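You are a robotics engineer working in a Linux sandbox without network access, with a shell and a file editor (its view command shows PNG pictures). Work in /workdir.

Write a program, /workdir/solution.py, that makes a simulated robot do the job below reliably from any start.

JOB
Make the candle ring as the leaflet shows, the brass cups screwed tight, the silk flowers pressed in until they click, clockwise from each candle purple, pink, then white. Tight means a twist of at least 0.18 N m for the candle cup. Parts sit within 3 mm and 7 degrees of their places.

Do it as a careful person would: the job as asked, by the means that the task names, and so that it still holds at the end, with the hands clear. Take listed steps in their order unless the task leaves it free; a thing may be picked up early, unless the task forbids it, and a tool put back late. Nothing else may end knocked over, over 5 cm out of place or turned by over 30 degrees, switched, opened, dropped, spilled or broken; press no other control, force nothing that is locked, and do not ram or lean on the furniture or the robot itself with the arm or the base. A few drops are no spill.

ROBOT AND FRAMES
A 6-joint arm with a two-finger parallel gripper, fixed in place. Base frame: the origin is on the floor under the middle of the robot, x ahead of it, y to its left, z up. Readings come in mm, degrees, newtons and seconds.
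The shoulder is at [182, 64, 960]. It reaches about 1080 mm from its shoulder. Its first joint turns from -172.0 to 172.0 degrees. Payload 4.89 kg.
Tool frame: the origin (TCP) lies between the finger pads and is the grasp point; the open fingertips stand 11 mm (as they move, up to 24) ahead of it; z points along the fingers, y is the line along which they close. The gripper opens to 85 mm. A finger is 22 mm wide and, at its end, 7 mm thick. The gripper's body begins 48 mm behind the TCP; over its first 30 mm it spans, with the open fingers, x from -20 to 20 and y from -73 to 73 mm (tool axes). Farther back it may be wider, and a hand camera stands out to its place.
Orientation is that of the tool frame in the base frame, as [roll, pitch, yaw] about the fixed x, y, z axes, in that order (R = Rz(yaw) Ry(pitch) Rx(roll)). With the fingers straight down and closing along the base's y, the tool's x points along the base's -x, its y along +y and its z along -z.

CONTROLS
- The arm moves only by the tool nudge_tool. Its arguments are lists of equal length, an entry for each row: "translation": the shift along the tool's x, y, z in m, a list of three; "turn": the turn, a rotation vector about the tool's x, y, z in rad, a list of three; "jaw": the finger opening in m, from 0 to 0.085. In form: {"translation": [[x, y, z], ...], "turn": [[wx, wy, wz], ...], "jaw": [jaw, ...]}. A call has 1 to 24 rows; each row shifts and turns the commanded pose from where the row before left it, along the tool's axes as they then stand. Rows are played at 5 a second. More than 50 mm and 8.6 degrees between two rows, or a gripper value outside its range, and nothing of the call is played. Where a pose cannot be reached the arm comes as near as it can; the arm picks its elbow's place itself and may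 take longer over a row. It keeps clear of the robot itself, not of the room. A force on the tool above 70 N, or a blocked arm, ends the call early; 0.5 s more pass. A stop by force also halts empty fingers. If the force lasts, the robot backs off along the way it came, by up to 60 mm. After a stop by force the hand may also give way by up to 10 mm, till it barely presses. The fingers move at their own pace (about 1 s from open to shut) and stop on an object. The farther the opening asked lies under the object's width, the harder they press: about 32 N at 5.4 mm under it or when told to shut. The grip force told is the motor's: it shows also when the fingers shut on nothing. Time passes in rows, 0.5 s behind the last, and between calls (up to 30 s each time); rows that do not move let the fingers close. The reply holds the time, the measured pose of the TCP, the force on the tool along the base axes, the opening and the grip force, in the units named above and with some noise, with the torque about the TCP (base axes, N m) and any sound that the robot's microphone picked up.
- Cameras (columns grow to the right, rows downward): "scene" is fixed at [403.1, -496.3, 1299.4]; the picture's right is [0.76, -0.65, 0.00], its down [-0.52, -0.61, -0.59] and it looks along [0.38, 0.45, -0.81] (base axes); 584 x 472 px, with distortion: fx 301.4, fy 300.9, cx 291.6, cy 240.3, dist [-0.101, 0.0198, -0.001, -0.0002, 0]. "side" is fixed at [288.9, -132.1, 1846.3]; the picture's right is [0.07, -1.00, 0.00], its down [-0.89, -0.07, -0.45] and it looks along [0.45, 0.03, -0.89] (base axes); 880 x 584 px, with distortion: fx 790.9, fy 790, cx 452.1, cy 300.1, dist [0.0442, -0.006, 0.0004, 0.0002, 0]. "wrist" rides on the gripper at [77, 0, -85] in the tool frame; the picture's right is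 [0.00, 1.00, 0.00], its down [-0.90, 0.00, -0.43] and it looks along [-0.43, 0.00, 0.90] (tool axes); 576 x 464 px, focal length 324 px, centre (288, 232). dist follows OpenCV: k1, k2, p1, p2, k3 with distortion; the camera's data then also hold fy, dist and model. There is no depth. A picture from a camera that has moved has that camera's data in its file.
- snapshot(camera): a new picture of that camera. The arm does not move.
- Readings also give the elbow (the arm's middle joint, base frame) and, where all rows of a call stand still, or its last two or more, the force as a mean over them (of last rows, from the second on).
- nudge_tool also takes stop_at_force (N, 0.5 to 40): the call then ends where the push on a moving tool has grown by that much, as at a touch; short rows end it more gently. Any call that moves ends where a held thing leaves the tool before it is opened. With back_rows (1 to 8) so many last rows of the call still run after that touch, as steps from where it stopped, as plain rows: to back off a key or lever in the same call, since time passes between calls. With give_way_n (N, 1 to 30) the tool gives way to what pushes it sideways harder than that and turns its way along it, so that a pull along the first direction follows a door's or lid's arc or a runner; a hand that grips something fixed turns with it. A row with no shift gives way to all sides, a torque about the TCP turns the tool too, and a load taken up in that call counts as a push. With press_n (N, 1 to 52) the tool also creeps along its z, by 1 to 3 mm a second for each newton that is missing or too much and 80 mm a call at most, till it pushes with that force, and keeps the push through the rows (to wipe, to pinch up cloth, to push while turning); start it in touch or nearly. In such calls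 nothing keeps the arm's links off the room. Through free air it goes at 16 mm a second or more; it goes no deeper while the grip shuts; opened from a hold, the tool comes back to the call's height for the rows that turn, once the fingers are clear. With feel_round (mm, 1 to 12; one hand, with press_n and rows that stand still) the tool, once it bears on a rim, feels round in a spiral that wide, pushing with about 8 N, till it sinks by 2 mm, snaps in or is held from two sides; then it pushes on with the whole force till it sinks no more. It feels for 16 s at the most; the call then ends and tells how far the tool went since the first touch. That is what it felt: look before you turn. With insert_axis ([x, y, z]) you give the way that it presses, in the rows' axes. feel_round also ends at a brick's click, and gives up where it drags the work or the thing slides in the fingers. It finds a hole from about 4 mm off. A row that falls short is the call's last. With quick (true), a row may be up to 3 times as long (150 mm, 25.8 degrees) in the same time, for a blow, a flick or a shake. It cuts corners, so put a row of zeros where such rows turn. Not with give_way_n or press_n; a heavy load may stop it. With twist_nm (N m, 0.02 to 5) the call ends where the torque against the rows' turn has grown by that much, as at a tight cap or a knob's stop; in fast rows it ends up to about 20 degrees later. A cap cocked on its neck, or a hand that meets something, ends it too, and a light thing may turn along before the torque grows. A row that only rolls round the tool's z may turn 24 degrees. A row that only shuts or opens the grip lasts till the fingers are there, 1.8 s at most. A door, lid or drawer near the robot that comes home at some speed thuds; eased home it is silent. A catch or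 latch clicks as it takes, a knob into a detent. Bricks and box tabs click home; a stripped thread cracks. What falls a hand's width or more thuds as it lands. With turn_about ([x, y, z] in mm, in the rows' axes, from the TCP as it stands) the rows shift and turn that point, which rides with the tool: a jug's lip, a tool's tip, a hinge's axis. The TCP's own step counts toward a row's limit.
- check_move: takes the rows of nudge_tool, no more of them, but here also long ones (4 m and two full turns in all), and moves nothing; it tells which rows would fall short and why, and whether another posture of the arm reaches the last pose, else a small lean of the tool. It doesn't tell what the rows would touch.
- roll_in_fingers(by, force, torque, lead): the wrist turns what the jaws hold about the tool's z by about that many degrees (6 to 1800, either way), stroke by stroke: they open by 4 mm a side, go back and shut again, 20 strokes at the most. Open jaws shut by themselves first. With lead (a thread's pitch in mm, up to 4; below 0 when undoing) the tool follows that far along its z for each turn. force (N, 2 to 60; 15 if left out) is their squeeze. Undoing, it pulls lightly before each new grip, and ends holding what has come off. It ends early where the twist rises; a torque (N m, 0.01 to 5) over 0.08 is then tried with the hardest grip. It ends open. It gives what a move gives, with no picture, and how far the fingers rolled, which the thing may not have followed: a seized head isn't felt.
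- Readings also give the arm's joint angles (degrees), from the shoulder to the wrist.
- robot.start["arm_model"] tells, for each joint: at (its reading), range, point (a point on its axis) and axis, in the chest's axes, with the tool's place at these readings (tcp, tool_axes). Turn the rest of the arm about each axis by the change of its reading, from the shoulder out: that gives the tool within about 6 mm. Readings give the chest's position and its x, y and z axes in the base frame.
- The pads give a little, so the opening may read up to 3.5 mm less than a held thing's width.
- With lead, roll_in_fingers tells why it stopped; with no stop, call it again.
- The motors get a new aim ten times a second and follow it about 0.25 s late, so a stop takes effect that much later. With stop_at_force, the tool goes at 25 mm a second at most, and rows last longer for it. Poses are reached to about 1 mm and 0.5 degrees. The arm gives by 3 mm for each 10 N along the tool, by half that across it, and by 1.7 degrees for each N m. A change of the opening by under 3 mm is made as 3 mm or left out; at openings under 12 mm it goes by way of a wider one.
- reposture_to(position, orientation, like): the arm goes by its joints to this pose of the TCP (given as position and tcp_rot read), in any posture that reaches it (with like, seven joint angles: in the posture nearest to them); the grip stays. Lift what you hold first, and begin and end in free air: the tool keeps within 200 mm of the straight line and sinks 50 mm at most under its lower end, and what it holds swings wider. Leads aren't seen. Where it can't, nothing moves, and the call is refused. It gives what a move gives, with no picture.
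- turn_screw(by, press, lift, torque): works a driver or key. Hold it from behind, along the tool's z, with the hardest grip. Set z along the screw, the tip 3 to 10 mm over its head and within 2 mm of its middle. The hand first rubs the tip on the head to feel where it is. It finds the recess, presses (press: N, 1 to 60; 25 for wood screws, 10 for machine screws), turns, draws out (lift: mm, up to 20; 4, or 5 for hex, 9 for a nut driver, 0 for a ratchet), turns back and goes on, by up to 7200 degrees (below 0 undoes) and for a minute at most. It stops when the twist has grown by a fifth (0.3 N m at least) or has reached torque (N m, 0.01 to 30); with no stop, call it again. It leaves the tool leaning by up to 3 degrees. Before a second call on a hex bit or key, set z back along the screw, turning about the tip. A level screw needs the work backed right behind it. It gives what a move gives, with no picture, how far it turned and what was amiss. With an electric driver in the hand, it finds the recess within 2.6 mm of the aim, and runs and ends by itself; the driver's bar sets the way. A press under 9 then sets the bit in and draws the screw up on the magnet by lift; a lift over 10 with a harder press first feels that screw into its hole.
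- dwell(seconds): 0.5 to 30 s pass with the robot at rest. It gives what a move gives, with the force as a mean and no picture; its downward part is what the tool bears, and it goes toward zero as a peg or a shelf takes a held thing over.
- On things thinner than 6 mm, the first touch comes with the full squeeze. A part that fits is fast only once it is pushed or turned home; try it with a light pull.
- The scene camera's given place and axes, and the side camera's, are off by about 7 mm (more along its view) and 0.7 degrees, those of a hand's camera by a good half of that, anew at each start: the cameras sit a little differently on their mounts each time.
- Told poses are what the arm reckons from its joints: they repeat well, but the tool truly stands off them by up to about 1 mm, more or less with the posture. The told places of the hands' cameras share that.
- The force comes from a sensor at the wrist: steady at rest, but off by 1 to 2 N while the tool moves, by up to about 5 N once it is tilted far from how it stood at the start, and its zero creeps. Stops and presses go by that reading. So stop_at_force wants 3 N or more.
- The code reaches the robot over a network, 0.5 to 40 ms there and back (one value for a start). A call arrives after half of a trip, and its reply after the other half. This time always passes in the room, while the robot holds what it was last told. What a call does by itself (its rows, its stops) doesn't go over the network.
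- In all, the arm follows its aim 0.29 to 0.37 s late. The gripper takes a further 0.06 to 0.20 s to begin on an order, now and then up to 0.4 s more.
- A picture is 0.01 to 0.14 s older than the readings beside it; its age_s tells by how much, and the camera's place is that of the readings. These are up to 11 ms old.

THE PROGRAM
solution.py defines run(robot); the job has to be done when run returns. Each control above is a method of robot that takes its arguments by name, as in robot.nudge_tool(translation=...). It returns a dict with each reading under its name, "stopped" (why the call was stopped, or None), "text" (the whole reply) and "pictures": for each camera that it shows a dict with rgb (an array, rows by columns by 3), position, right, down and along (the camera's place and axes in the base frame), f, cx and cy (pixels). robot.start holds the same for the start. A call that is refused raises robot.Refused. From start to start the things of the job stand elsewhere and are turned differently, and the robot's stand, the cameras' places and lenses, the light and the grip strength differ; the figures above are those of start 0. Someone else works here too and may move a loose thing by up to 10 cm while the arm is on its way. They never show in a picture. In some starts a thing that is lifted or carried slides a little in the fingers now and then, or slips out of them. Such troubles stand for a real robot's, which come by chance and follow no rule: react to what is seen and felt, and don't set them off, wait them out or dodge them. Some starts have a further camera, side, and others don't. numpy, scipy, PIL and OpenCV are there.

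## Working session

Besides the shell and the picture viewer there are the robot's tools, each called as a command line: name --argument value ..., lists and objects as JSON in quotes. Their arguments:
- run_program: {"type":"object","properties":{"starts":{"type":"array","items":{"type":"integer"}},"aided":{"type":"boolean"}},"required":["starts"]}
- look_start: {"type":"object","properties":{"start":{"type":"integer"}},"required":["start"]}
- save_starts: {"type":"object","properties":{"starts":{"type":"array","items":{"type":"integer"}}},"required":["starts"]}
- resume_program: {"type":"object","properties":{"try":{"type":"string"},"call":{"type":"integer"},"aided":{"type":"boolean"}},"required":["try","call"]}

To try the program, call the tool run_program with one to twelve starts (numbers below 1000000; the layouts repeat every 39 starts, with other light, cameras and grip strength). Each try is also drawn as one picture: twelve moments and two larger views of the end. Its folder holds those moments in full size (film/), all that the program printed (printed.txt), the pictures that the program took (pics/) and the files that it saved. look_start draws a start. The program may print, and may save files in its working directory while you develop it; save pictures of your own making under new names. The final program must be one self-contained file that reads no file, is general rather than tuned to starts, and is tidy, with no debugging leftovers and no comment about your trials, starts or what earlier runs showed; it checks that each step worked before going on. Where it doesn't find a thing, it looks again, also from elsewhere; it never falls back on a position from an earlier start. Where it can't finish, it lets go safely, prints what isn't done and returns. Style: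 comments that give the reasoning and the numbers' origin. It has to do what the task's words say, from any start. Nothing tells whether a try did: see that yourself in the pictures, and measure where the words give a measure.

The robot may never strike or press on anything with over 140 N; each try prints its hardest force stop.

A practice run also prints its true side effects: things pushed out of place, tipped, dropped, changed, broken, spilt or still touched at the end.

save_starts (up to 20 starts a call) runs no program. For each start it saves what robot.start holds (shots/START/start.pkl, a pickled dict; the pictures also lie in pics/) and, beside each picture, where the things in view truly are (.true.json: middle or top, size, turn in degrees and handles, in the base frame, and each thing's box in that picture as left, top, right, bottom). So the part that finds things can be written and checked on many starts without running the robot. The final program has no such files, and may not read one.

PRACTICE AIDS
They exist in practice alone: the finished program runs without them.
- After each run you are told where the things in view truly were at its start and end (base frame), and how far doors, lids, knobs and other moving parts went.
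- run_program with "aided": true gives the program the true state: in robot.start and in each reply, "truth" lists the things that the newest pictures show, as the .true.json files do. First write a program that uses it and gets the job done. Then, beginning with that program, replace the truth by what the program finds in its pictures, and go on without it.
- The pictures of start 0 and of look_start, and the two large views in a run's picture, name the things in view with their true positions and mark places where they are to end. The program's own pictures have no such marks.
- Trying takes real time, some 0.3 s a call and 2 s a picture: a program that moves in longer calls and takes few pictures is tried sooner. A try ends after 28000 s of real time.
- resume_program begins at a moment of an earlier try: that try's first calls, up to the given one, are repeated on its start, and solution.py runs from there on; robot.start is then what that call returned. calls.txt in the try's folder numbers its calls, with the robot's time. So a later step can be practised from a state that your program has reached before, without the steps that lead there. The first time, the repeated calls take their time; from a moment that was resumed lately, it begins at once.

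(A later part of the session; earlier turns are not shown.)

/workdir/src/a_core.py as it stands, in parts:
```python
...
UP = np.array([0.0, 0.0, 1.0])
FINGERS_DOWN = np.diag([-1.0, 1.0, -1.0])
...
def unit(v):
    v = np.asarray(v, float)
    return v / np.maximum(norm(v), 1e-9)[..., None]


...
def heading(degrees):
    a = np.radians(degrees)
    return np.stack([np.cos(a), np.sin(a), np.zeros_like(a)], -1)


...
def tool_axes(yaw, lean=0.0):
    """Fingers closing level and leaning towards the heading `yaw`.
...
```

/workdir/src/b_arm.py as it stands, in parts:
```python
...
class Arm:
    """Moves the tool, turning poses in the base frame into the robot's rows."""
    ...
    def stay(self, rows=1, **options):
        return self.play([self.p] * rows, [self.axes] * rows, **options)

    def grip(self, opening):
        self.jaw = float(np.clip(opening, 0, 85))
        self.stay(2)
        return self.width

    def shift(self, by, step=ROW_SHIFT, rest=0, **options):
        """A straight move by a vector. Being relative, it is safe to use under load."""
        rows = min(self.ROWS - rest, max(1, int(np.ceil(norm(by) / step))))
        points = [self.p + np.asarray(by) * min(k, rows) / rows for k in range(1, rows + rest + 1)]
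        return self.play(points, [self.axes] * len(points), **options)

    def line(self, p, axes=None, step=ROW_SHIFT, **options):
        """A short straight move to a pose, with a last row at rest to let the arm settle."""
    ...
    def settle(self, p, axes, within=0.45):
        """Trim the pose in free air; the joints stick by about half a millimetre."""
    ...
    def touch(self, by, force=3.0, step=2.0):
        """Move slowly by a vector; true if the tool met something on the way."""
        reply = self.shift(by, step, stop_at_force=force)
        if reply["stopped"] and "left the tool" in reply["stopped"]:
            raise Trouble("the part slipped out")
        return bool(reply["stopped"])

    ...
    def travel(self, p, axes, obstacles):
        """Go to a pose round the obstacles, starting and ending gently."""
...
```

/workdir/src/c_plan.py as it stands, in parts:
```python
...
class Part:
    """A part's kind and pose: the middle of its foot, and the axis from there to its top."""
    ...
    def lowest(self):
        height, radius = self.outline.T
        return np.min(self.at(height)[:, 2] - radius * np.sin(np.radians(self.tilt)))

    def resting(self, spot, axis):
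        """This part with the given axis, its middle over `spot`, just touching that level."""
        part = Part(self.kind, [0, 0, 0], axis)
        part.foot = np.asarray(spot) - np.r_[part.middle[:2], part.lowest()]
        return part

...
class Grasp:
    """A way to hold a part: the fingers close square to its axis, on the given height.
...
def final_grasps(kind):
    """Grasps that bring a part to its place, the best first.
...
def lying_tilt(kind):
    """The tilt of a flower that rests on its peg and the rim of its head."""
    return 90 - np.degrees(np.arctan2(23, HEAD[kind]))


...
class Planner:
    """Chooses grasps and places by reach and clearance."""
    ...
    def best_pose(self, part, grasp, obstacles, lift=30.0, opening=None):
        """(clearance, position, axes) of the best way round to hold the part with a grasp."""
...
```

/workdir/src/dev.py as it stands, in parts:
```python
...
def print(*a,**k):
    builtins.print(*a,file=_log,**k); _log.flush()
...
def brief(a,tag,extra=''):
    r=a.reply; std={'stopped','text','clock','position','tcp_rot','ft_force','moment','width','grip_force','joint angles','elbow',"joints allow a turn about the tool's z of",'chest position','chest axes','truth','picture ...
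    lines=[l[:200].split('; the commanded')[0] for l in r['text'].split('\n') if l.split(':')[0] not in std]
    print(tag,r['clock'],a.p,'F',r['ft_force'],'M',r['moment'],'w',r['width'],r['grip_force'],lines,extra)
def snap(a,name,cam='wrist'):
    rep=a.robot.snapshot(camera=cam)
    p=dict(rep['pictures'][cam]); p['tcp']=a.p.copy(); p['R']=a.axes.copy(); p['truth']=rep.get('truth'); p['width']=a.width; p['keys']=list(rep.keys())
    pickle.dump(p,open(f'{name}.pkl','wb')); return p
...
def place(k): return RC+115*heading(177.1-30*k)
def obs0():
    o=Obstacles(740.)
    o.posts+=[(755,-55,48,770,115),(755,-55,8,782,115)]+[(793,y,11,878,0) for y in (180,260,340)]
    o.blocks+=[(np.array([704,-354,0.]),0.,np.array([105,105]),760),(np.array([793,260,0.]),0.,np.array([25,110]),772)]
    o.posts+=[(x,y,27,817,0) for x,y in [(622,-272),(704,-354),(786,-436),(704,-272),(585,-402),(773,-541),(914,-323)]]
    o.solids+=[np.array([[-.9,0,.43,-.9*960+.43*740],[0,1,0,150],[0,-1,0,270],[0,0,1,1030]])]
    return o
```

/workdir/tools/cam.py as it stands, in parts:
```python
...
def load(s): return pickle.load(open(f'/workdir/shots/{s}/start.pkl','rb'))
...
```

```bash
cd /workdir && cat src/c_plan.py src/dev.py src/e6.py; cat tools/cam.py tools/sheet.py
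```

```text
# ------------------------------------------------------------------- parts

# Every part is round about its axis. An outline lists (height over the foot, radius).
STEM = [(0, 2.0), (1.2, 3.0), (14, 3.0), (14, 6.3), (17, 6.3)]
OUTLINES = {
    "collar": [(0, 11), (2, 38), (6, 38), (6, 11), (12, 11)],
    "cup": [(0, 9.5), (12, 9.5), (12, 14), (36, 14)],
    "candle": [(0, 10.5), (114, 10.5), (127, 2.5)],
    "pink": STEM + [(17, 4), (28, 5), (33, 20), (42, 26), (52, 21), (62, 12)],
    "purple": STEM + [(17, 5), (22, 8), (27, 26.5), (36, 17), (42, 5)],
    "white": STEM + [(17, 6.5), (38, 7.5), (42, 26), (48, 24.5), (58, 17), (70.7, 4)],
}
FLOWERS = ("pink", "purple", "white")
# Height of a flower head's widest ring, where the fingers take it.
HEAD = {"pink": 42.0, "purple": 28.0, "white": 43.0}


class Part:
    """A part's kind and pose: the middle of its foot, and the axis from there to its top."""

    def __init__(self, kind, foot, axis=UP):
        self.kind, self.foot, self.axis = kind, np.array(foot, float), unit(axis)
        self.outline = np.array(OUTLINES[kind], float)
        self.length = self.outline[-1, 0]

    def at(self, height):
        return self.foot + np.multiply.outer(height, self.axis)

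    @property
    def middle(self):
        return self.at(HEAD.get(self.kind, self.length / 2))

    @property
    def tilt(self):
        return angle_between(self.axis, UP)

    def lowest(self):
        height, radius = self.outline.T
        return np.min(self.at(height)[:, 2] - radius * np.sin(np.radians(self.tilt)))

    def resting(self, spot, axis):
        """This part with the given axis, its middle over `spot`, just touching that level."""
        part = Part(self.kind, [0, 0, 0], axis)
        part.foot = np.asarray(spot) - np.r_[part.middle[:2], part.lowest()]
        return part

    def posts(self):
        """Upright cylinders that cover the part."""
        lean = np.sin(np.radians(self.tilt))
        height, radius = self.outline.T
        if lean < 0.2:
            widest = radius.argmax()
            rim = self.at(height[radius > 0.85 * radius[widest]])[:, 2].max() + 2
            core = min(radius[widest], 11 if self.kind in ("collar", "candle") else 18)
            return [(*self.middle[:2], radius[widest], rim, 0),
                    (*self.middle[:2], core, self.at(height)[:, 2].max(), 0)]
        return [(*ball[:2], ball[3], ball[2] + ball[3], 0) for ball in self.balls()]

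    def balls(self):
        """Balls along the axis that cover the part."""
        height, radius = self.outline.T
        steps = np.linspace(4, self.length - 8, max(2, int(self.length / 14)))
        sizes = [np.interp(np.linspace(s - 5, s + 5, 5), height, radius).max() for s in steps]
        return np.c_[self.at(steps), np.maximum(sizes, 5)]


class Grasp:
    """A way to hold a part: the fingers close square to its axis, on the given height.

    `slant` is the angle from the fingers' direction to the part's foot, positive towards
    the camera; `depth` is how far the fingertips reach past the axis. An `endwise` grasp
    closes along the axis instead.
    """

    def __init__(self, height, width, slant, depth, gap, endwise=False):
        self.height, self.width, self.slant, self.depth = height, width, slant, depth
        self.opening, self.endwise = width + gap, endwise

    def poses(self, part, spins):
        """Tool poses that hold the part this way, for turns about its axis."""
        first, second = square_to(part.axis)
        a = np.radians(np.asarray(spins, float))[:, None]
        across = np.cos(a) * first + np.sin(a) * second
        if self.endwise:
            y, z = np.tile(part.axis * np.sign(self.slant), (len(a), 1)), across
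        else:
            slant = np.radians(self.slant)
            y, z = across, -np.cos(slant) * part.axis + np.sin(slant) * np.cross(across, part.axis)
        axes = np.stack([np.cross(y, z), y, z], -1)
        return part.at(self.height) - z * (tip_reach(self.width) - self.depth), axes


def final_grasps(kind):
    """Grasps that bring a part to its place, the best first.

    Flowers are held at a slant so that the camera sees the peg under the head. Cups and
    collars are held straight, to be screwed or slid on. A candle may be held either way.
    """
    if kind in FLOWERS:
        return [Grasp(HEAD[kind], 52.5, slant, 11, 15) for slant in (30, 36, 42, 48, 54, 24)]
    if kind == "candle":
        return [Grasp(98, 21, slant, 11, 18) for slant in (0, 15, -15, 30, -30, 42, -42, -54)]
    if kind == "cup":
        return [Grasp(26, 28, 0, 10, 14)]
    return [Grasp(10, 22, 0, 3.2, 12)]


def side_grasps(kind):
    """Grasps for moving or turning a part on the bench."""
    def both_ways(slants):
        return [sign * slant for slant in slants for sign in (1, -1)]

    if kind == "cup":
        return ([Grasp(24, 28, slant, 4.5, 12) for slant in both_ways(range(0, 181, 6))]
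                + [Grasp(18, 36, sign, 4.5, 14, endwise=True) for sign in (1, -1)])
    if kind == "collar":
        return ([Grasp(10.5, 22, slant, 1.5, 10) for slant in both_ways((8, 14, 20))]
                + [Grasp(4, 70, slant, 1.0, 14) for slant in both_ways((0, 120, 180))])
    if kind == "candle":
        return [Grasp(64, 21, slant, 4, 14) for slant in both_ways(range(60, 121, 10))]
    grasps = [Grasp(HEAD[kind], 52.5, slant, 9, 15) for slant in both_ways(range(0, 181, 10))]
    if kind == "white":    # its long calyx is a surer hold than its head
        grasps = [Grasp(25, 15, slant, 5, 16) for slant in both_ways(range(90, 181, 6))] + grasps
    return grasps


def lying_tilt(kind):
    """The tilt of a flower that rests on its peg and the rim of its head."""
    return 90 - np.degrees(np.arctan2(23, HEAD[kind]))


# ---------------------------------------------------------------- planning

class Planner:
    """Chooses grasps and places by reach and clearance."""

    SPINS = np.arange(0, 360, 7.5)
    BACK = 45.0      # the hand comes in from this far back along its fingers
    ENOUGH = 14.0    # more clearance than this earns nothing

    def __init__(self, arm):
        self.arm, self.kinematics = arm, arm.kinematics

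    def rate(self, p, axes, opening, obstacles, lift=30.0):
        """Least clearance at poses, on the way in to them and on the way up; -inf out of reach."""
        rating = np.full(len(p), -np.inf)
        z = axes[..., 2]
        stops = np.stack([p, p - z * self.BACK / 2, p - z * self.BACK, p + lift * UP], 1)
        q, ok = self.kinematics.joints(stops, np.repeat(axes[:, None], 4, 1))
        ok = ok.all(1) & (np.ptp(q[..., 5], axis=1) < 90) & (z[:, 2] < -0.3)
        if ok.any():
            rating[ok] = obstacles.room(self.kinematics, q[ok], opening).min(1)
        return rating

    def best_pose(self, part, grasp, obstacles, lift=30.0, opening=None):
        """(clearance, position, axes) of the best way round to hold the part with a grasp."""
        p, axes = grasp.poses(part, self.SPINS)
        room = self.rate(p, axes, opening or grasp.opening, obstacles, lift)
        # Among roomy poses prefer level fingers, an upright hand and little wrist travel.
        roll = self.kinematics.joints(p, axes)[0][:, 5]
        merit = (np.minimum(room, self.ENOUGH) + 0.05 * np.minimum(room, 40)
                 - 8 * np.abs(axes[:, 2, 1]) - 2 * axes[:, 2, 2]
                 - 0.004 * np.abs(roll - self.arm.q[5]))
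        k = np.argmax(merit)
        return room[k], p[k], axes[k]


import pickle, builtins
_log=open('log.txt','w')
def print(*a,**k):
    builtins.print(*a,file=_log,**k); _log.flush()
np.set_printoptions(precision=1,suppress=True,linewidth=200)
def things(a,name,near=None):
    t=[t for t in a.reply.get('truth') or [] if name in t['name']]
    if near is not None: t.sort(key=lambda t:np.linalg.norm(np.array(t['centre'])[:2]-np.array(near)[:2])); t=t[:1]
    return [(x['centre'],x['yaw'],x['tilt'],x['foot_top_z']) for x in t]
def brief(a,tag,extra=''):
    r=a.reply; std={'stopped','text','clock','position','tcp_rot','ft_force','moment','width','grip_force','joint angles','elbow',"joints allow a turn about the tool's z of",'chest position','chest axes','truth','pictures','mean force'}
    lines=[l[:200].split('; the commanded')[0] for l in r['text'].split('\n') if l.split(':')[0] not in std]
    print(tag,r['clock'],a.p,'F',r['ft_force'],'M',r['moment'],'w',r['width'],r['grip_force'],lines,extra)
def snap(a,name,cam='wrist'):
    rep=a.robot.snapshot(camera=cam)
    p=dict(rep['pictures'][cam]); p['tcp']=a.p.copy(); p['R']=a.axes.copy(); p['truth']=rep.get('truth'); p['width']=a.width; p['keys']=list(rep.keys())
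    pickle.dump(p,open(f'{name}.pkl','wb')); return p
RC=np.array([756.1,-55.8,0])
def place(k): return RC+115*heading(177.1-30*k)
def obs0():
    o=Obstacles(740.)
    o.posts+=[(755,-55,48,770,115),(755,-55,8,782,115)]+[(793,y,11,878,0) for y in (180,260,340)]
    o.blocks+=[(np.array([704,-354,0.]),0.,np.array([105,105]),760),(np.array([793,260,0.]),0.,np.array([25,110]),772)]
    o.posts+=[(x,y,27,817,0) for x,y in [(622,-272),(704,-354),(786,-436),(704,-272),(585,-402),(773,-541),(914,-323)]]
    o.solids+=[np.array([[-.9,0,.43,-.9*960+.43*740],[0,1,0,150],[0,-1,0,270],[0,0,1,1030]])]
    return o
def run(robot):
    a=Arm(robot); o=obs0(); D=FINGERS_DOWN; pl=Planner(a)
    def over(p,R,back=40,d=None):
        d=-R[:,2] if d is None else d
        a.travel(p+back*d,R,o); a.settle(p+back*d,R); a.line(p,R); a.settle(p,R)
    def look(t,name):
        for psi in (-50,40):
            R=tool_axes(psi); a.travel(t-R@(200*np.array([-.4307,0,.9025])+[77,0,-85]),R,o); a.stay(); snap(a,f'{name}_{psi}')
    tip=np.array([657.9,-513.7,791.7]); ax=unit(heading(-74.5)*np.sin(np.radians(46.6))+UP*np.cos(np.radians(46.6)))
    w=Part('white',tip,-ax); print('lowest',w.lowest())
    best=[]
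    for sl in (96,102,108,-96,-102,-108):
        g=Grasp(25,15,sl,5,16); r,p,R=pl.best_pose(w,g,o); print(sl,r,p,R[:,2]); best.append((r,sl,g,p,R))
    r,sl,g,p,R=max(best,key=lambda b:min(b[0],14)-abs(b[1])*.05)
    a.jaw=g.opening; over(p,R); snap(a,'w0'); a.grip(0); brief(a,'calyx'); a.shift([0,0,60]); snap(a,'w1')
    opts=[]
    for yaw in range(0,360,30):
        t=np.radians(lying_tilt('white')); w2=w.resting([640,260,740],heading(yaw)*np.sin(t)+UP*np.cos(t))
        r,p,R=pl.best_pose(w2,g,o); r2=pl.best_pose(w2,final_grasps('white')[0],o)[0]; print(yaw,r,r2,R[:,2]); opts.append((min(r,r2),yaw,w2,p,R))
    w2=w.resting([610,80+170,740],UP)
    r,yaw,w2,p,R=max(opts,key=lambda b:b[0])
    over(p+6*UP,R,30,UP); a.touch([0,0,-12]); brief(a,'down',p); snap(a,'w2'); a.grip(g.opening); snap(a,'w3'); a.shift(-R[:,2]*45); snap(a,'w4')
    a.jaw=85; look(w2.middle,'lay'); print(w2.foot,w2.axis*100)
    g=final_grasps('white')[0]; r,p,R=pl.best_pose(w2,g,o); a.jaw=g.opening; over(p,R); snap(a,'w5'); a.grip(0); brief(a,'head'); a.shift([0,0,60]); snap(a,'w6')
    w3=Part('white',place(3)+778*UP); r,p,R=pl.best_pose(w3,g,o); print(r,p)
    over(p+40*UP,R,20,UP); snap(a,'w7'); a.line(p+4*UP,R); a.settle(p+4*UP,R); snap(a,'w8')
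    a.touch([0,0,-20],5); brief(a,'ins'); snap(a,'w9')
import numpy as np, cv2, pickle, json
def load(s): return pickle.load(open(f'/workdir/shots/{s}/start.pkl','rb'))
def truth(s):
    seen={}
    for c in ['side','scene','wrist']:
        for t in json.load(open(f'/workdir/shots/{s}/pics/000_{c}.true.json'))['things']:
            seen[(t['name'],tuple(t['centre']))]=t
    return list(seen.values())
def project(p,X):
    X=np.asarray(X,float)
    d=X-np.asarray(p['position'],float)
    z=d@np.asarray(p['along']); x=d@np.asarray(p['right'])/z; y=d@np.asarray(p['down'])/z
    if p.get('dist') is not None:
        k1,k2,p1,p2,k3=p['dist']; r2=x*x+y*y; g=1+k1*r2+k2*r2*r2+k3*r2**3
        x,y=x*g+2*p1*x*y+p2*(r2+2*x*x), y*g+p1*(r2+2*y*y)+2*p2*x*y
    return np.stack([p['f']*x+p['cx'],p.get('fy',p['f'])*y+p['cy']],-1)
def ortho(p,x0,x1,y0,y1,z,res=1.0):
    xs=np.arange(x1,x0,-res); ys=np.arange(y1,y0,-res)
    X=np.stack(np.broadcast_arrays(xs[:,None],ys[None,:],z),-1)
    uv=project(p,X).astype(np.float32)
    return cv2.remap(p['rgb'],uv[...,0],uv[...,1],cv2.INTER_CUBIC)
import sys,pickle,cv2,numpy as np,os
def sheet(files,out,cols=3,scale=1.0,crop=None,gain=1.0):
    ims=[]
    for f in files:
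        im=pickle.load(open(f,'rb'))['rgb'][:,:,::-1] if f.endswith('pkl') else cv2.imread(f)
        if crop: im=im[crop[1]:crop[3],crop[0]:crop[2]]
        im=cv2.resize(np.clip(im*float(gain),0,255).astype(np.uint8),None,fx=scale,fy=scale,interpolation=cv2.INTER_CUBIC)
        cv2.putText(im,os.path.basename(f)[:-4],(4,16),0,0.55,(0,0,255),1); ims.append(im)
    h=max(i.shape[0] for i in ims); w=max(i.shape[1] for i in ims)
    ims=[cv2.copyMakeBorder(i,0,h-i.shape[0],0,w-i.shape[1],0) for i in ims]
    while len(ims)%cols: ims.append(ims[0]*0)
    cv2.imwrite(out,np.vstack([np.hstack(ims[i:i+cols]) for i in range(0,len(ims),cols)]))
if __name__=='__main__':
    import argparse
    ap=argparse.ArgumentParser(); ap.add_argument('files',nargs='+'); ap.add_argument('-o',default='/workdir/v/a.png'); ap.add_argument('-c',type=int,default=3); ap.add_argument('-s',type=float,default=1); ap.add_argument('-g',type=float,default=1); ap.add_argument('--crop',type=int,nargs=4)
    a=ap.parse_args(); sheet(a.files,a.o,a.c,a.s,a.crop,a.g)
```

```bash
cd /workdir && ls runs/008_start0 runs/008_start0/* | head -50; cat runs/008_start0/calls.txt | cut -c1-250 | tail -20; cat runs/008_start0/printed.txt | tail -20
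```

```text
runs/008_start0/calls.txt
runs/008_start0/film.png
runs/008_start0/log.txt
runs/008_start0/printed.txt
runs/008_start0/solution.py

runs/008_start0:
calls.txt
film
film.png
log.txt
pics
printed.txt
solution.py

runs/008_start0/film:
00_0s.png
01_0s.png
02_5s.png
03_5s.png
04_5s.png
05_10s.png
06_10s.png
07_15s.png
08_15s.png
09_15s.png
10_17s.png
11_17s.png

runs/008_start0/pics:
000_scene.json
000_scene.png
000_side.json
000_side.png
000_wrist.json
000_wrist.png
1 4.2 s nudge_tool
2 5.3 s nudge_tool
3 6.4 s nudge_tool
4 7.5 s nudge_tool
5 8.6 s nudge_tool
6 10.4 s nudge_tool
7 12.2 s nudge_tool
8 14.1 s nudge_tool
9 15.5 s nudge_tool
10 16.6 s nudge_tool
Traceback (most recent call last):
  File "solution.py", line 571, in run
    a.jaw=g.opening; over(p,R); snap(a,'w0'); a.grip(0); brief(a,'calyx'); a.shift([0,0,60]); snap(a,'w1')
                     ~~~~^^^^^
  File "solution.py", line 561, in over
    a.travel(p+back*d,R,o); a.settle(p+back*d,R); a.line(p,R); a.settle(p,R)
                                                               ~~~~~~~~^^^^^
  File "solution.py", line 288, in settle
    raise Trouble("the arm did not get to its pose")
<run_path>.Trouble: the arm did not get to its pose
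```

View /workdir/start0/pics/000_side.png

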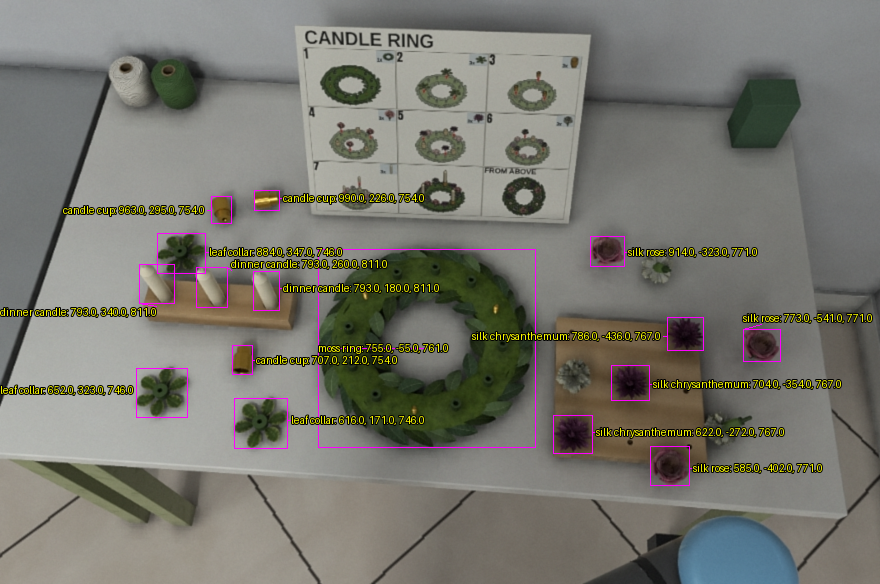

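View /workdir/runs/008_start0/film.png

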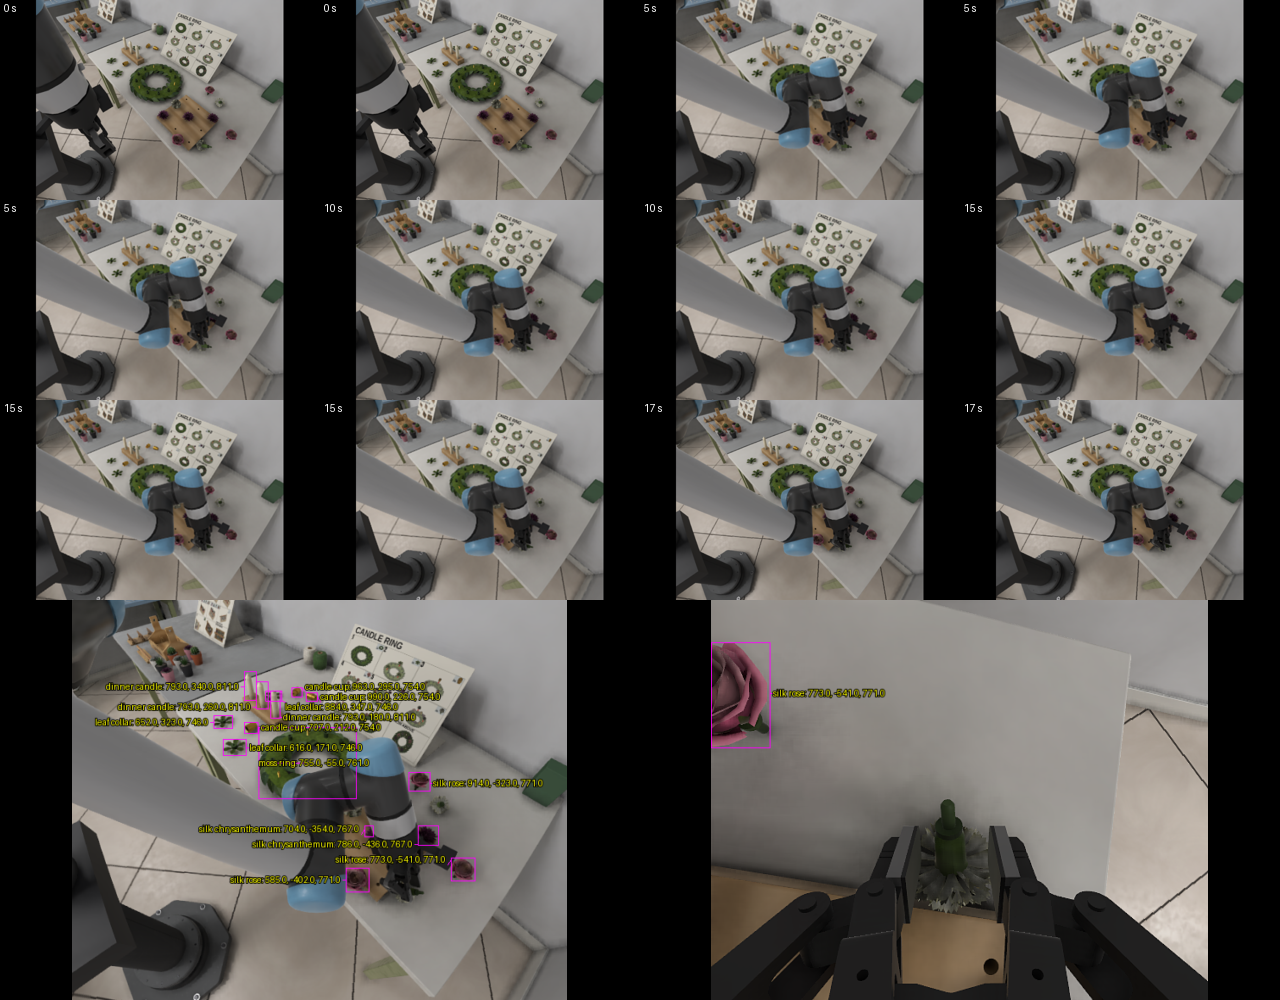

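```bash
cd /workdir && cat > src/e7.py <<'EOF'
def run(robot):
    a=Arm(robot); o=obs0(); D=FINGERS_DOWN; pl=Planner(a)
    def over(p,R,back=40,d=None,tag=''):
        d=-R[:,2] if d is None else d
        a.travel(p+back*d,R,o); a.settle(p+back*d,R)
        if a.touch(p-a.p,4,5): brief(a,'MET '+tag,(a.p-p)); return False
        a.settle(p,R); return True
    def look(t,name):
        for psi in (-50,40):
            R=tool_axes(psi); a.travel(t-R@(200*np.array([-.4307,0,.9025])+[77,0,-85]),R,o); a.stay(); snap(a,f'{name}_{psi}')
    # w2: widths along the stem
    tip=np.array([880.1,-414.6,795.4]); ax=unit(heading(-158)*np.sin(np.radians(36.7))+UP*np.cos(np.radians(36.7)))
    w=Part('white',tip,-ax)
    o2=obs0()
    for h in (4,9,14,19,24):
        g=Grasp(h,15,96,5,50); r,p,R=pl.best_pose(w,g,o); print(h,r,p,R[:,2])
        if not np.isfinite(r):
            g=Grasp(h,15,-120,5,50); r,p,R=pl.best_pose(w,g,o); print(h,r,p,R[:,2])
        if not np.isfinite(r): break
        a.jaw=g.opening
        if over(p,R,25):
            a.grip(0); brief(a,f'h{h}'); snap(a,f'h{h}'); a.grip(g.opening)
        a.shift(-R[:,2]*25)
    tip=np.array([657.9,-513.7,791.7]); ax=unit(heading(-74.5)*np.sin(np.radians(46.6))+UP*np.cos(np.radians(46.6)))
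    w=Part('white',tip,-ax); print('lowest',w.lowest())
    best=[]
    for sl in (96,102,108,-96,-102,-108):
        g=Grasp(43,52.5,sl,6,15); r,p,R=pl.best_pose(w,g,o); print(sl,r,p,R[:,2]); best.append((r,sl,g,p,R))
    r,sl,g,p,R=max(best,key=lambda b:min(b[0],14)-abs(b[1])*.05)
    a.jaw=g.opening; over(p,R); snap(a,'w0'); a.grip(0); brief(a,'head'); a.shift([0,0,60]); snap(a,'w1')
    opts=[]
    for yaw in range(0,360,30):
        t=np.radians(lying_tilt('white')); w2=w.resting([640,260,740],heading(yaw)*np.sin(t)+UP*np.cos(t))
        r,p,R=pl.best_pose(w2,g,o); r2=pl.best_pose(w2,final_grasps('white')[0],o)[0]; print(yaw,r,r2,R[:,2]); opts.append((min(r,r2),yaw,w2,p,R))
    r,yaw,w2,p,R=max(opts,key=lambda b:b[0])
    over(p+8*UP,R,30,UP); a.touch([0,0,-14]); brief(a,'down',p); snap(a,'w2'); a.grip(g.opening); snap(a,'w3'); a.shift(-R[:,2]*45); snap(a,'w4')
    a.jaw=85; look(w2.middle,'lay'); print(w2.foot,w2.axis*100)
    g=final_grasps('white')[0]; r,p,R=pl.best_pose(w2,g,o); a.jaw=g.opening; over(p,R); snap(a,'w5'); a.grip(0); brief(a,'head'); a.shift([0,0,60]); snap(a,'w6')
    w3=Part('white',place(3)+778*UP); r,p,R=pl.best_pose(w3,g,o); print(r,p)
    over(p+40*UP,R,20,UP); snap(a,'w7'); a.line(p+4*UP,R); a.settle(p+4*UP,R); snap(a,'w8')
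    a.touch([0,0,-20],5); brief(a,'ins'); snap(a,'w9')
EOF
cat src/a_core.py src/b_arm.py src/c_plan.py src/dev.py src/e7.py > solution.py
```

```text
(no output)
```

run_program --starts '[0]' --aided true

```text
start 0: the program ran to its end; ended at 148 s after 111 calls; force stops 0; side effects: cr carnation0 is still touched; picture: runs/009_start0/film.png
truly, at the start (base frame, mm): moss ring middle [755.0, -55.0, 761.0], turned 87.0 degrees; leaf collar middle [616.0, 171.0, 746.0], turned 169.0 degrees; dinner candle middle [793.0, 340.0, 811.0], turned -90.0 degrees; leaf collar middle [884.0, 347.0, 746.0], turned -77.0 degrees; dinner candle middle [793.0, 260.0, 811.0], turned -90.0 degrees; leaf collar middle [652.0, 323.0, 746.0], turned 60.0 degrees; dinner candle middle [793.0, 180.0, 811.0], turned -90.0 degrees; candle cup middle [990.0, 226.0, 754.0], turned -76.0 degrees; candle cup middle [963.0, 295.0, 754.0], turned -157.0 degrees; candle cup middle [707.0, 212.0, 754.0], turned 4.0 degrees; silk chrysanthemum middle [622.0, -272.0, 767.0], turned -90.0 degrees; silk chrysanthemum middle [704.0, -354.0, 767.0], turned -90.0 degrees; silk chrysanthemum middle [786.0, -436.0, 767.0], turned -90.0 degrees; silk rose middle [585.0, -402.0, 771.0], turned -72.0 degrees; silk rose middle [773.0, -541.0, 771.0], turned -58.0 degrees; silk rose middle [914.0, -323.0, 771.0], turned 151.0 degrees
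truly, at the end (base frame, mm): moss ring middle [755.0, -55.0, 761.0], turned 87.0 degrees; leaf collar middle [616.0, 171.0, 746.0], turned 169.0 degrees; dinner candle middle [793.0, 340.0, 811.0], turned -90.0 degrees; leaf collar middle [884.0, 347.0, 746.0], turned -77.0 degrees; dinner candle middle [793.0, 260.0, 811.0], turned -90.0 degrees; leaf collar middle [653.0, 323.0, 746.0], turned 68.0 degrees; dinner candle middle [793.0, 180.0, 811.0], turned -90.0 degrees; candle cup middle [990.0, 226.0, 754.0], turned -76.0 degrees; candle cup middle [963.0, 295.0, 754.0], turned -157.0 degrees; candle cup middle [707.0, 212.0, 754.0], turned 4.0 degrees; silk chrysanthemum middle [622.0, -272.0, 767.0], turned -90.0 degrees; silk chrysanthemum middle [704.0, -354.0, 767.0], turned -90.0 degrees; silk chrysanthemum middle [786.0, -436.0, 767.0], turned -90.0 degrees; silk rose middle [585.0, -402.0, 771.0], turned -72.0 degrees; silk rose middle [773.0, -541.0, 771.0], turned -58.0 degrees; silk rose middle [889.0, -317.0, 755.0], turned 92.0 degrees
```

```bash
cd /workdir && cut -c1-260 runs/009_start0/log.txt; cd runs/009_start0; python ../../tools/sheet.py h*.pkl w?.pkl lay*.pkl -c 5 -s 0.6 -g 1.3
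```

```text
4 -20.67315120839761 [ 886.2 -397.4  802. ] [-0.2 -0.8 -0.5]
h4 16.0 [ 886.2 -397.4  802.3] F [1.6, -0.2, 0.8] M [0.07, 0.08, -0.19] w 12.3 32.2 [] 
9 -17.859021670031083 [ 889.  -396.3  798. ] [-0.2 -0.8 -0.5]
h9 28.7 [ 889.4 -396.   798.3] F [1.7, -0.4, -0.4] M [0.0, 0.13, -0.22] w 12.3 31.7 [] 
14 -17.343282852734433 [ 891.8 -395.1  794. ] [-0.2 -0.8 -0.5]
h14 40.3 [ 892.  -395.1  793.9] F [1.3, 0.1, 0.8] M [0.08, 0.07, -0.16] w 12.3 31.7 [] 
19 -19.7959164125735 [ 892.5 -393.   788.8] [-0.1 -0.9 -0.4]
h19 57.7 [ 892.6 -393.6  790.7] F [0.5, -0.1, 3.9] M [0.07, 0.06, -0.16] w 13.2 31.7 [] 
24 -23.638930542761507 [ 895.3 -391.9  784.8] [-0.1 -0.9 -0.4]
MET  67.5 [ 897.8 -372.4  796.3] F [-0.7, -0.7, 3.2] M [0.28, 0.1, -0.07] w 65.7 0.7 ['stopped in row 3: the force on the tool changed by as much as was asked'] [ 2.5 19.5 11.5]
lowest 739.4971549668369
96 -0.004188838185754662 [ 649.  -474.7  773.6] [ 0.  -0.6 -0.8]
102 7.692958150313899 [ 649.3 -475.9  774.5] [ 0.  -0.5 -0.8]
108 13.067210077463248 [ 651.4 -476.9  775. ] [-0.1 -0.5 -0.9]
-96 1.1735726382675615 [ 647.2 -475.1  773.7] [ 0.2 -0.6 -0.8]
-102 7.899478367693204 [ 649.3 -475.9  774.5] [ 0.  -0.5 -0.8]
-108 10.081881404912885 [ 649.6 -477.2  775.2] [-0.  -0.4 -0.9]
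head 80.7 [ 651.4 -476.9  774.9] F [0.3, -0.7, 0.3] M [0.11, 0.05, -0.05] w 53.7 31.5 [] 
0 20.25053038679539 -10.1978886380608 [ 0.7 -0.  -0.7]
30 20.250530386795504 7.9177818580835115 [ 0.6  0.4 -0.7]
60 20.25053038679539 51.42145150674433 [ 0.4  0.6 -0.7]
90 19.867812351721284 60.19777759495969 [ 0.   0.7 -0.7]
120 15.291806765867186 60.19777759495969 [-0.5  0.6 -0.7]
150 1.9629624690659142 60.1977775949598 [-0.4  0.7 -0.6]
180 -15.573444153379114 60.197777594959916 [-0.7 -0.2 -0.7]
210 -20.317641268612554 60.19777759496003 [-0.7 -0.1 -0.7]
240 20.25053038679573 60.19777759496003 [-0.4 -0.6 -0.7]
270 20.250530386795617 60.19777759495969 [-0.  -0.7 -0.7]
300 20.25053038679539 51.421451506744404 [ 0.4 -0.6 -0.7]
330 20.250530386795504 7.917781858083615 [ 0.6 -0.4 -0.7]
down 103.3 [645.  269.2 776.9] F [1.0, -0.7, 1.0] M [0.1, 0.06, -0.1] w 53.1 31.8 ['stopped in row 5: the force on the tool changed by as much as was asked'] [645.2 269.1 773.5]
[659.  292.8 743.1] [-44.1 -76.4  47.2]
MET  123.8 [633.3 248.2 786.2] F [0.1, -0.2, 0.3] M [0.0, 0.02, 0.0] w 67.2 0.0 ['stopped in row 7: the force on the tool changed by as much as was asked'] [-4.2 -7.4 14.7]
head 126.2 [633.2 248.1 788.9] F [-2.4, 1.1, 7.2] M [0.27, 0.1, 0.04] w 40.8 31.7 [] 
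43.61767793855108 [757.5  60.9 829.3]
ins 147.8 [757.3  60.9 834.4] F [-0.5, 0.5, 2.8] M [0.16, 0.17, 0.03] w 40.8 31.2 ['stopped in row 3: the force on the tool changed by as much as was asked'] 
```

View /workdir/v/a.png

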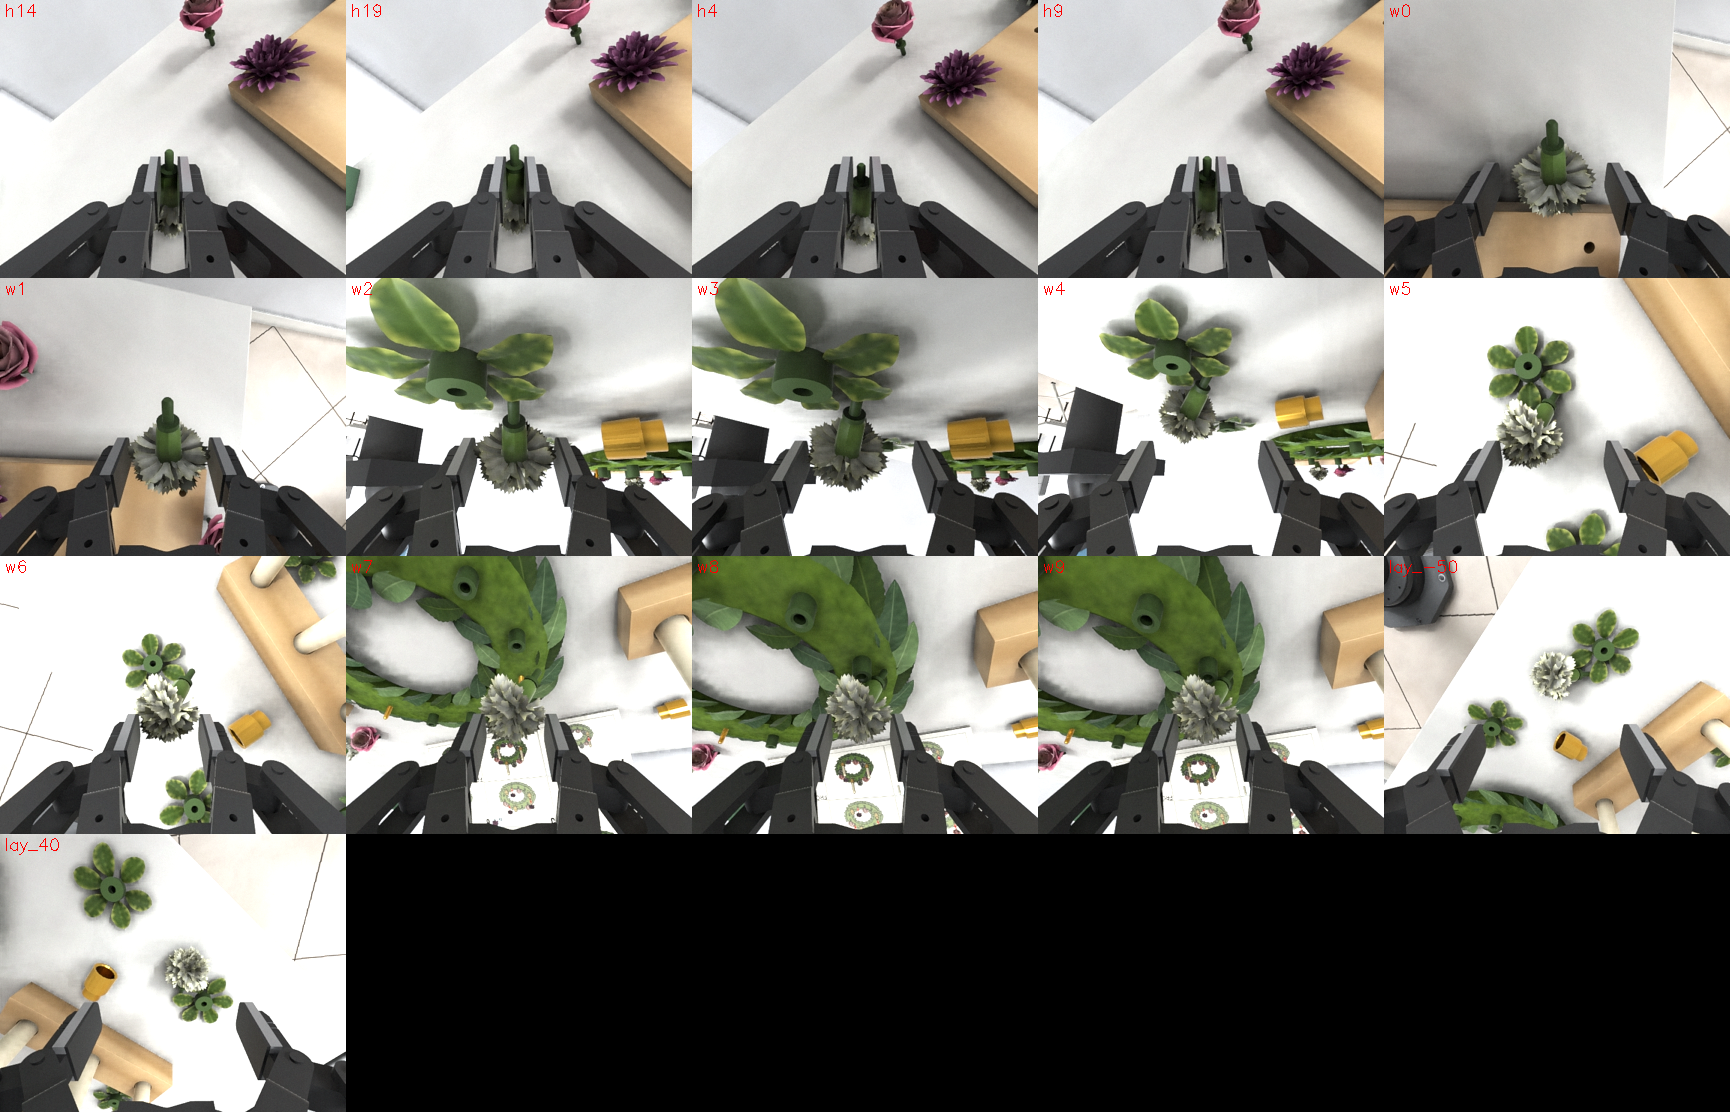

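```bash
cd /workdir
cat > /tmp/t.py <<'EOF'
import sys; sys.path.insert(0,'/workdir/tools')
from cam import *
from scipy.spatial.transform import Rotation
np.set_printoptions(precision=3,suppress=True,linewidth=200)
for s in range(0,40,3):
    st=load(s); p=st['pictures']['wrist']; R=Rotation.from_euler('xyz',st['tcp_rot'],degrees=True).as_matrix()
    print(s,p['rgb'].shape,p['f'],p.get('fy'),p['cx'],p['cy'],p.get('dist'),R.T@(np.array(p['position'])-st['position']),R.T@p['along'],st['position'],st['chest position'])
print({k:v for k,v in p.items() if k!='rgb'})
ims=[cv2.resize(load(s)['pictures']['scene']['rgb'],(438,354)) for s in range(1,40,3)][:12]
cv2.imwrite('/workdir/v/a.png',np.vstack([np.hstack(ims[i:i+4]) for i in range(0,12,4)])[:,:,::-1])
EOF
python /tmp/t.py; cat tools/ba.py
```

```text
0 (464, 576, 3) 324.5 None 288.0 232.0 None [ 77.5  -0.1 -84.7] [-0.431 -0.002  0.902] [375.8, -315.0, 1007.4] [-0.1, -0.0, 960.1]
3 (464, 576, 3) 324.5 None 288.0 232.0 None [ 77.499  -0.735 -84.9  ] [-0.431 -0.     0.902] [550.5, 104.5, 1075.4] [-0.0, 0.1, 959.8]
6 (464, 576, 3) 324.5 None 288.0 232.0 None [ 76.999  -0.434 -84.6  ] [-0.431 -0.001  0.902] [400.8, -318.6, 1021.7] [-0.0, -0.0, 960.2]
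9 (464, 576, 3) 324.5 None 288.0 232.0 None [ 76.148   0.1   -84.867] [-0.431  0.     0.902] [409.3, -284.6, 982.7] [0.1, 0.0, 960.2]
12 (464, 576, 3) 324.5 None 288.0 232.0 None [ 77.548  -0.335 -84.765] [-0.431 -0.002  0.902] [508.3, -108.4, 1008.8] [-0.1, 0.1, 960.0]
15 (464, 576, 3) 324.5 None 288.0 232.0 None [ 76.3   0.8 -84.8] [-0.43   0.002  0.903] [560.4, 0.2, 1041.3] [0.1, 0.0, 960.0]
18 (464, 576, 3) 324.5 None 288.0 232.0 None [ 76.502   0.533 -84.8  ] [-0.43  -0.     0.903] [399.0, -361.4, 1072.1] [0.0, -0.0, 960.0]
21 (464, 576, 3) 324.5 None 288.0 232.0 None [ 77.     -0.348 -84.6  ] [-0.431 -0.002  0.902] [400.0, -264.7, 1058.1] [-0.1, -0.1, 959.9]
24 (464, 576, 3) 324.5 None 288.0 232.0 None [ 76.148  -0.2   -84.767] [-0.431 -0.002  0.902] [547.7, 118.6, 987.4] [0.0, 0.1, 960.1]
27 (464, 576, 3) 324.5 None 288.0 232.0 None [ 76.052  -0.214 -84.733] [-0.428  0.     0.904] [371.8, -306.8, 1080.1] [-0.0, -0.0, 959.9]
30 (464, 576, 3) 324.5 None 288.0 232.0 None [ 77.452  -0.484 -84.835] [-0.429 -0.     0.903] [399.0, 187.3, 1088.6] [-0.1, 0.2, 960.0]
33 (464, 576, 3) 324.5 None 288.0 232.0 None [ 76.599  -0.534 -84.6  ] [-0.431 -0.001  0.902] [535.1, 166.8, 1066.2] [-0.0, -0.2, 959.9]
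36 (464, 576, 3) 324.5 None 288.0 232.0 None [ 77.7  -0.3 -84.6] [-0.431 -0.     0.903] [536.0, 16.1, 1062.9] [0.1, -0.1, 960.0]
39 (464, 576, 3) 324.5 None 288.0 232.0 None [ 76.4   0.6 -84.9] [-0.43   0.     0.903] [446.9, -0.3, 1013.9] [0.2, -0.1, 959.9]
{'position': array([ 370.5,    0.3, 1098.8]), 'right': array([0.002, 1.   , 0.001]), 'down': array([ 0.903, -0.003,  0.43 ]), 'along': array([ 0.43 ,  0.   , -0.903]), 'f': 324.5, 'cx': 288.0, 'cy': 232.0, 'age_s': 0.042}
import sys; sys.path.insert(0,'/workdir/tools')
from cam import *
from scipy.optimize import least_squares
from scipy.spatial.transform import Rotation as Rot
import glob
P=[pickle.load(open(f,'rb')) for f in sorted(glob.glob('/workdir/runs/004_start0/cal_*.pkl'))+['/workdir/runs/003_start0/ring2.pkl','/workdir/runs/003_start0/ring.pkl']]
def holes(p,guess,z):
    out=[]
    for k,g in enumerate(guess):
        res=0.25;h=14
        o=ortho(p,g[0]-h,g[0]+h,g[1]-h,g[1]+h,z,res).astype(np.float32)[...,1]
        d=cv2.GaussianBlur(o,(0,0),1.6/res)-cv2.GaussianBlur(o,(0,0),3.2/res)
        d=d/ (cv2.GaussianBlur(o,(0,0),3.2/res)+3)
        m=20; dd=d[m:-m,m:-m]
        i,j=np.unravel_index(dd.argmin(),dd.shape)
        if dd.min()>-0.1 or o.max()<5 or (o==0).mean()>.1: continue
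        X=np.array([g[0]+h-(i+m)*res,g[1]+h-(j+m)*res,z])
        out.append((k,project(p,X),dd.min()))
    return out
ang=np.radians([177+30*k for k in range(12) if k%4])
guess=np.c_[755+115*np.cos(ang),-55+115*np.sin(ang)]
obs=[holes(p,guess,774) for p in P]
print([[round(float(o[2]),2) for o in ob] for ob in obs])
def corr(p,x):
    Rc=np.array([p['right'],p['down'],p['along']]).T
    R2=Rc@Rot.from_rotvec(x[3:6]*0.01).as_matrix()
    q=dict(p); q['position']=p['position']+Rc@x[:3]; q['right'],q['down'],q['along']=R2.T
    return q
def res(x):
    X=x[6:].reshape(-1,3); r=[]
    for p,ob in zip(P,obs):
        q=corr(p,x)
        for k,uv,_ in ob: r+=list(project(q,X[k])-uv)
    return np.r_[r,x[:3]/4*.3,x[3:6]/0.7*.3]
s=least_squares(res,np.r_[np.zeros(6),np.c_[guess,np.full(9,774)].ravel()],loss='soft_l1',f_scale=.5)
print(s.x[:6].round(2),np.sqrt(np.mean(s.fun**2)))
X=s.x[6:].reshape(-1,3); c=X.mean(0); print(c)
d=X-c; print(np.c_[np.hypot(d[:,0],d[:,1]),np.degrees(np.arctan2(d[:,1],d[:,0])),X[:,2]].round(2))
J=s.jac; print(np.sqrt(np.diag(np.linalg.inv(J.T@J)))[:9]*0.3)
np.save('/workdir/v/cal0.npy',s.x[:6])
print(s.fun[:-6].reshape(-1,2).round(1).T)
```

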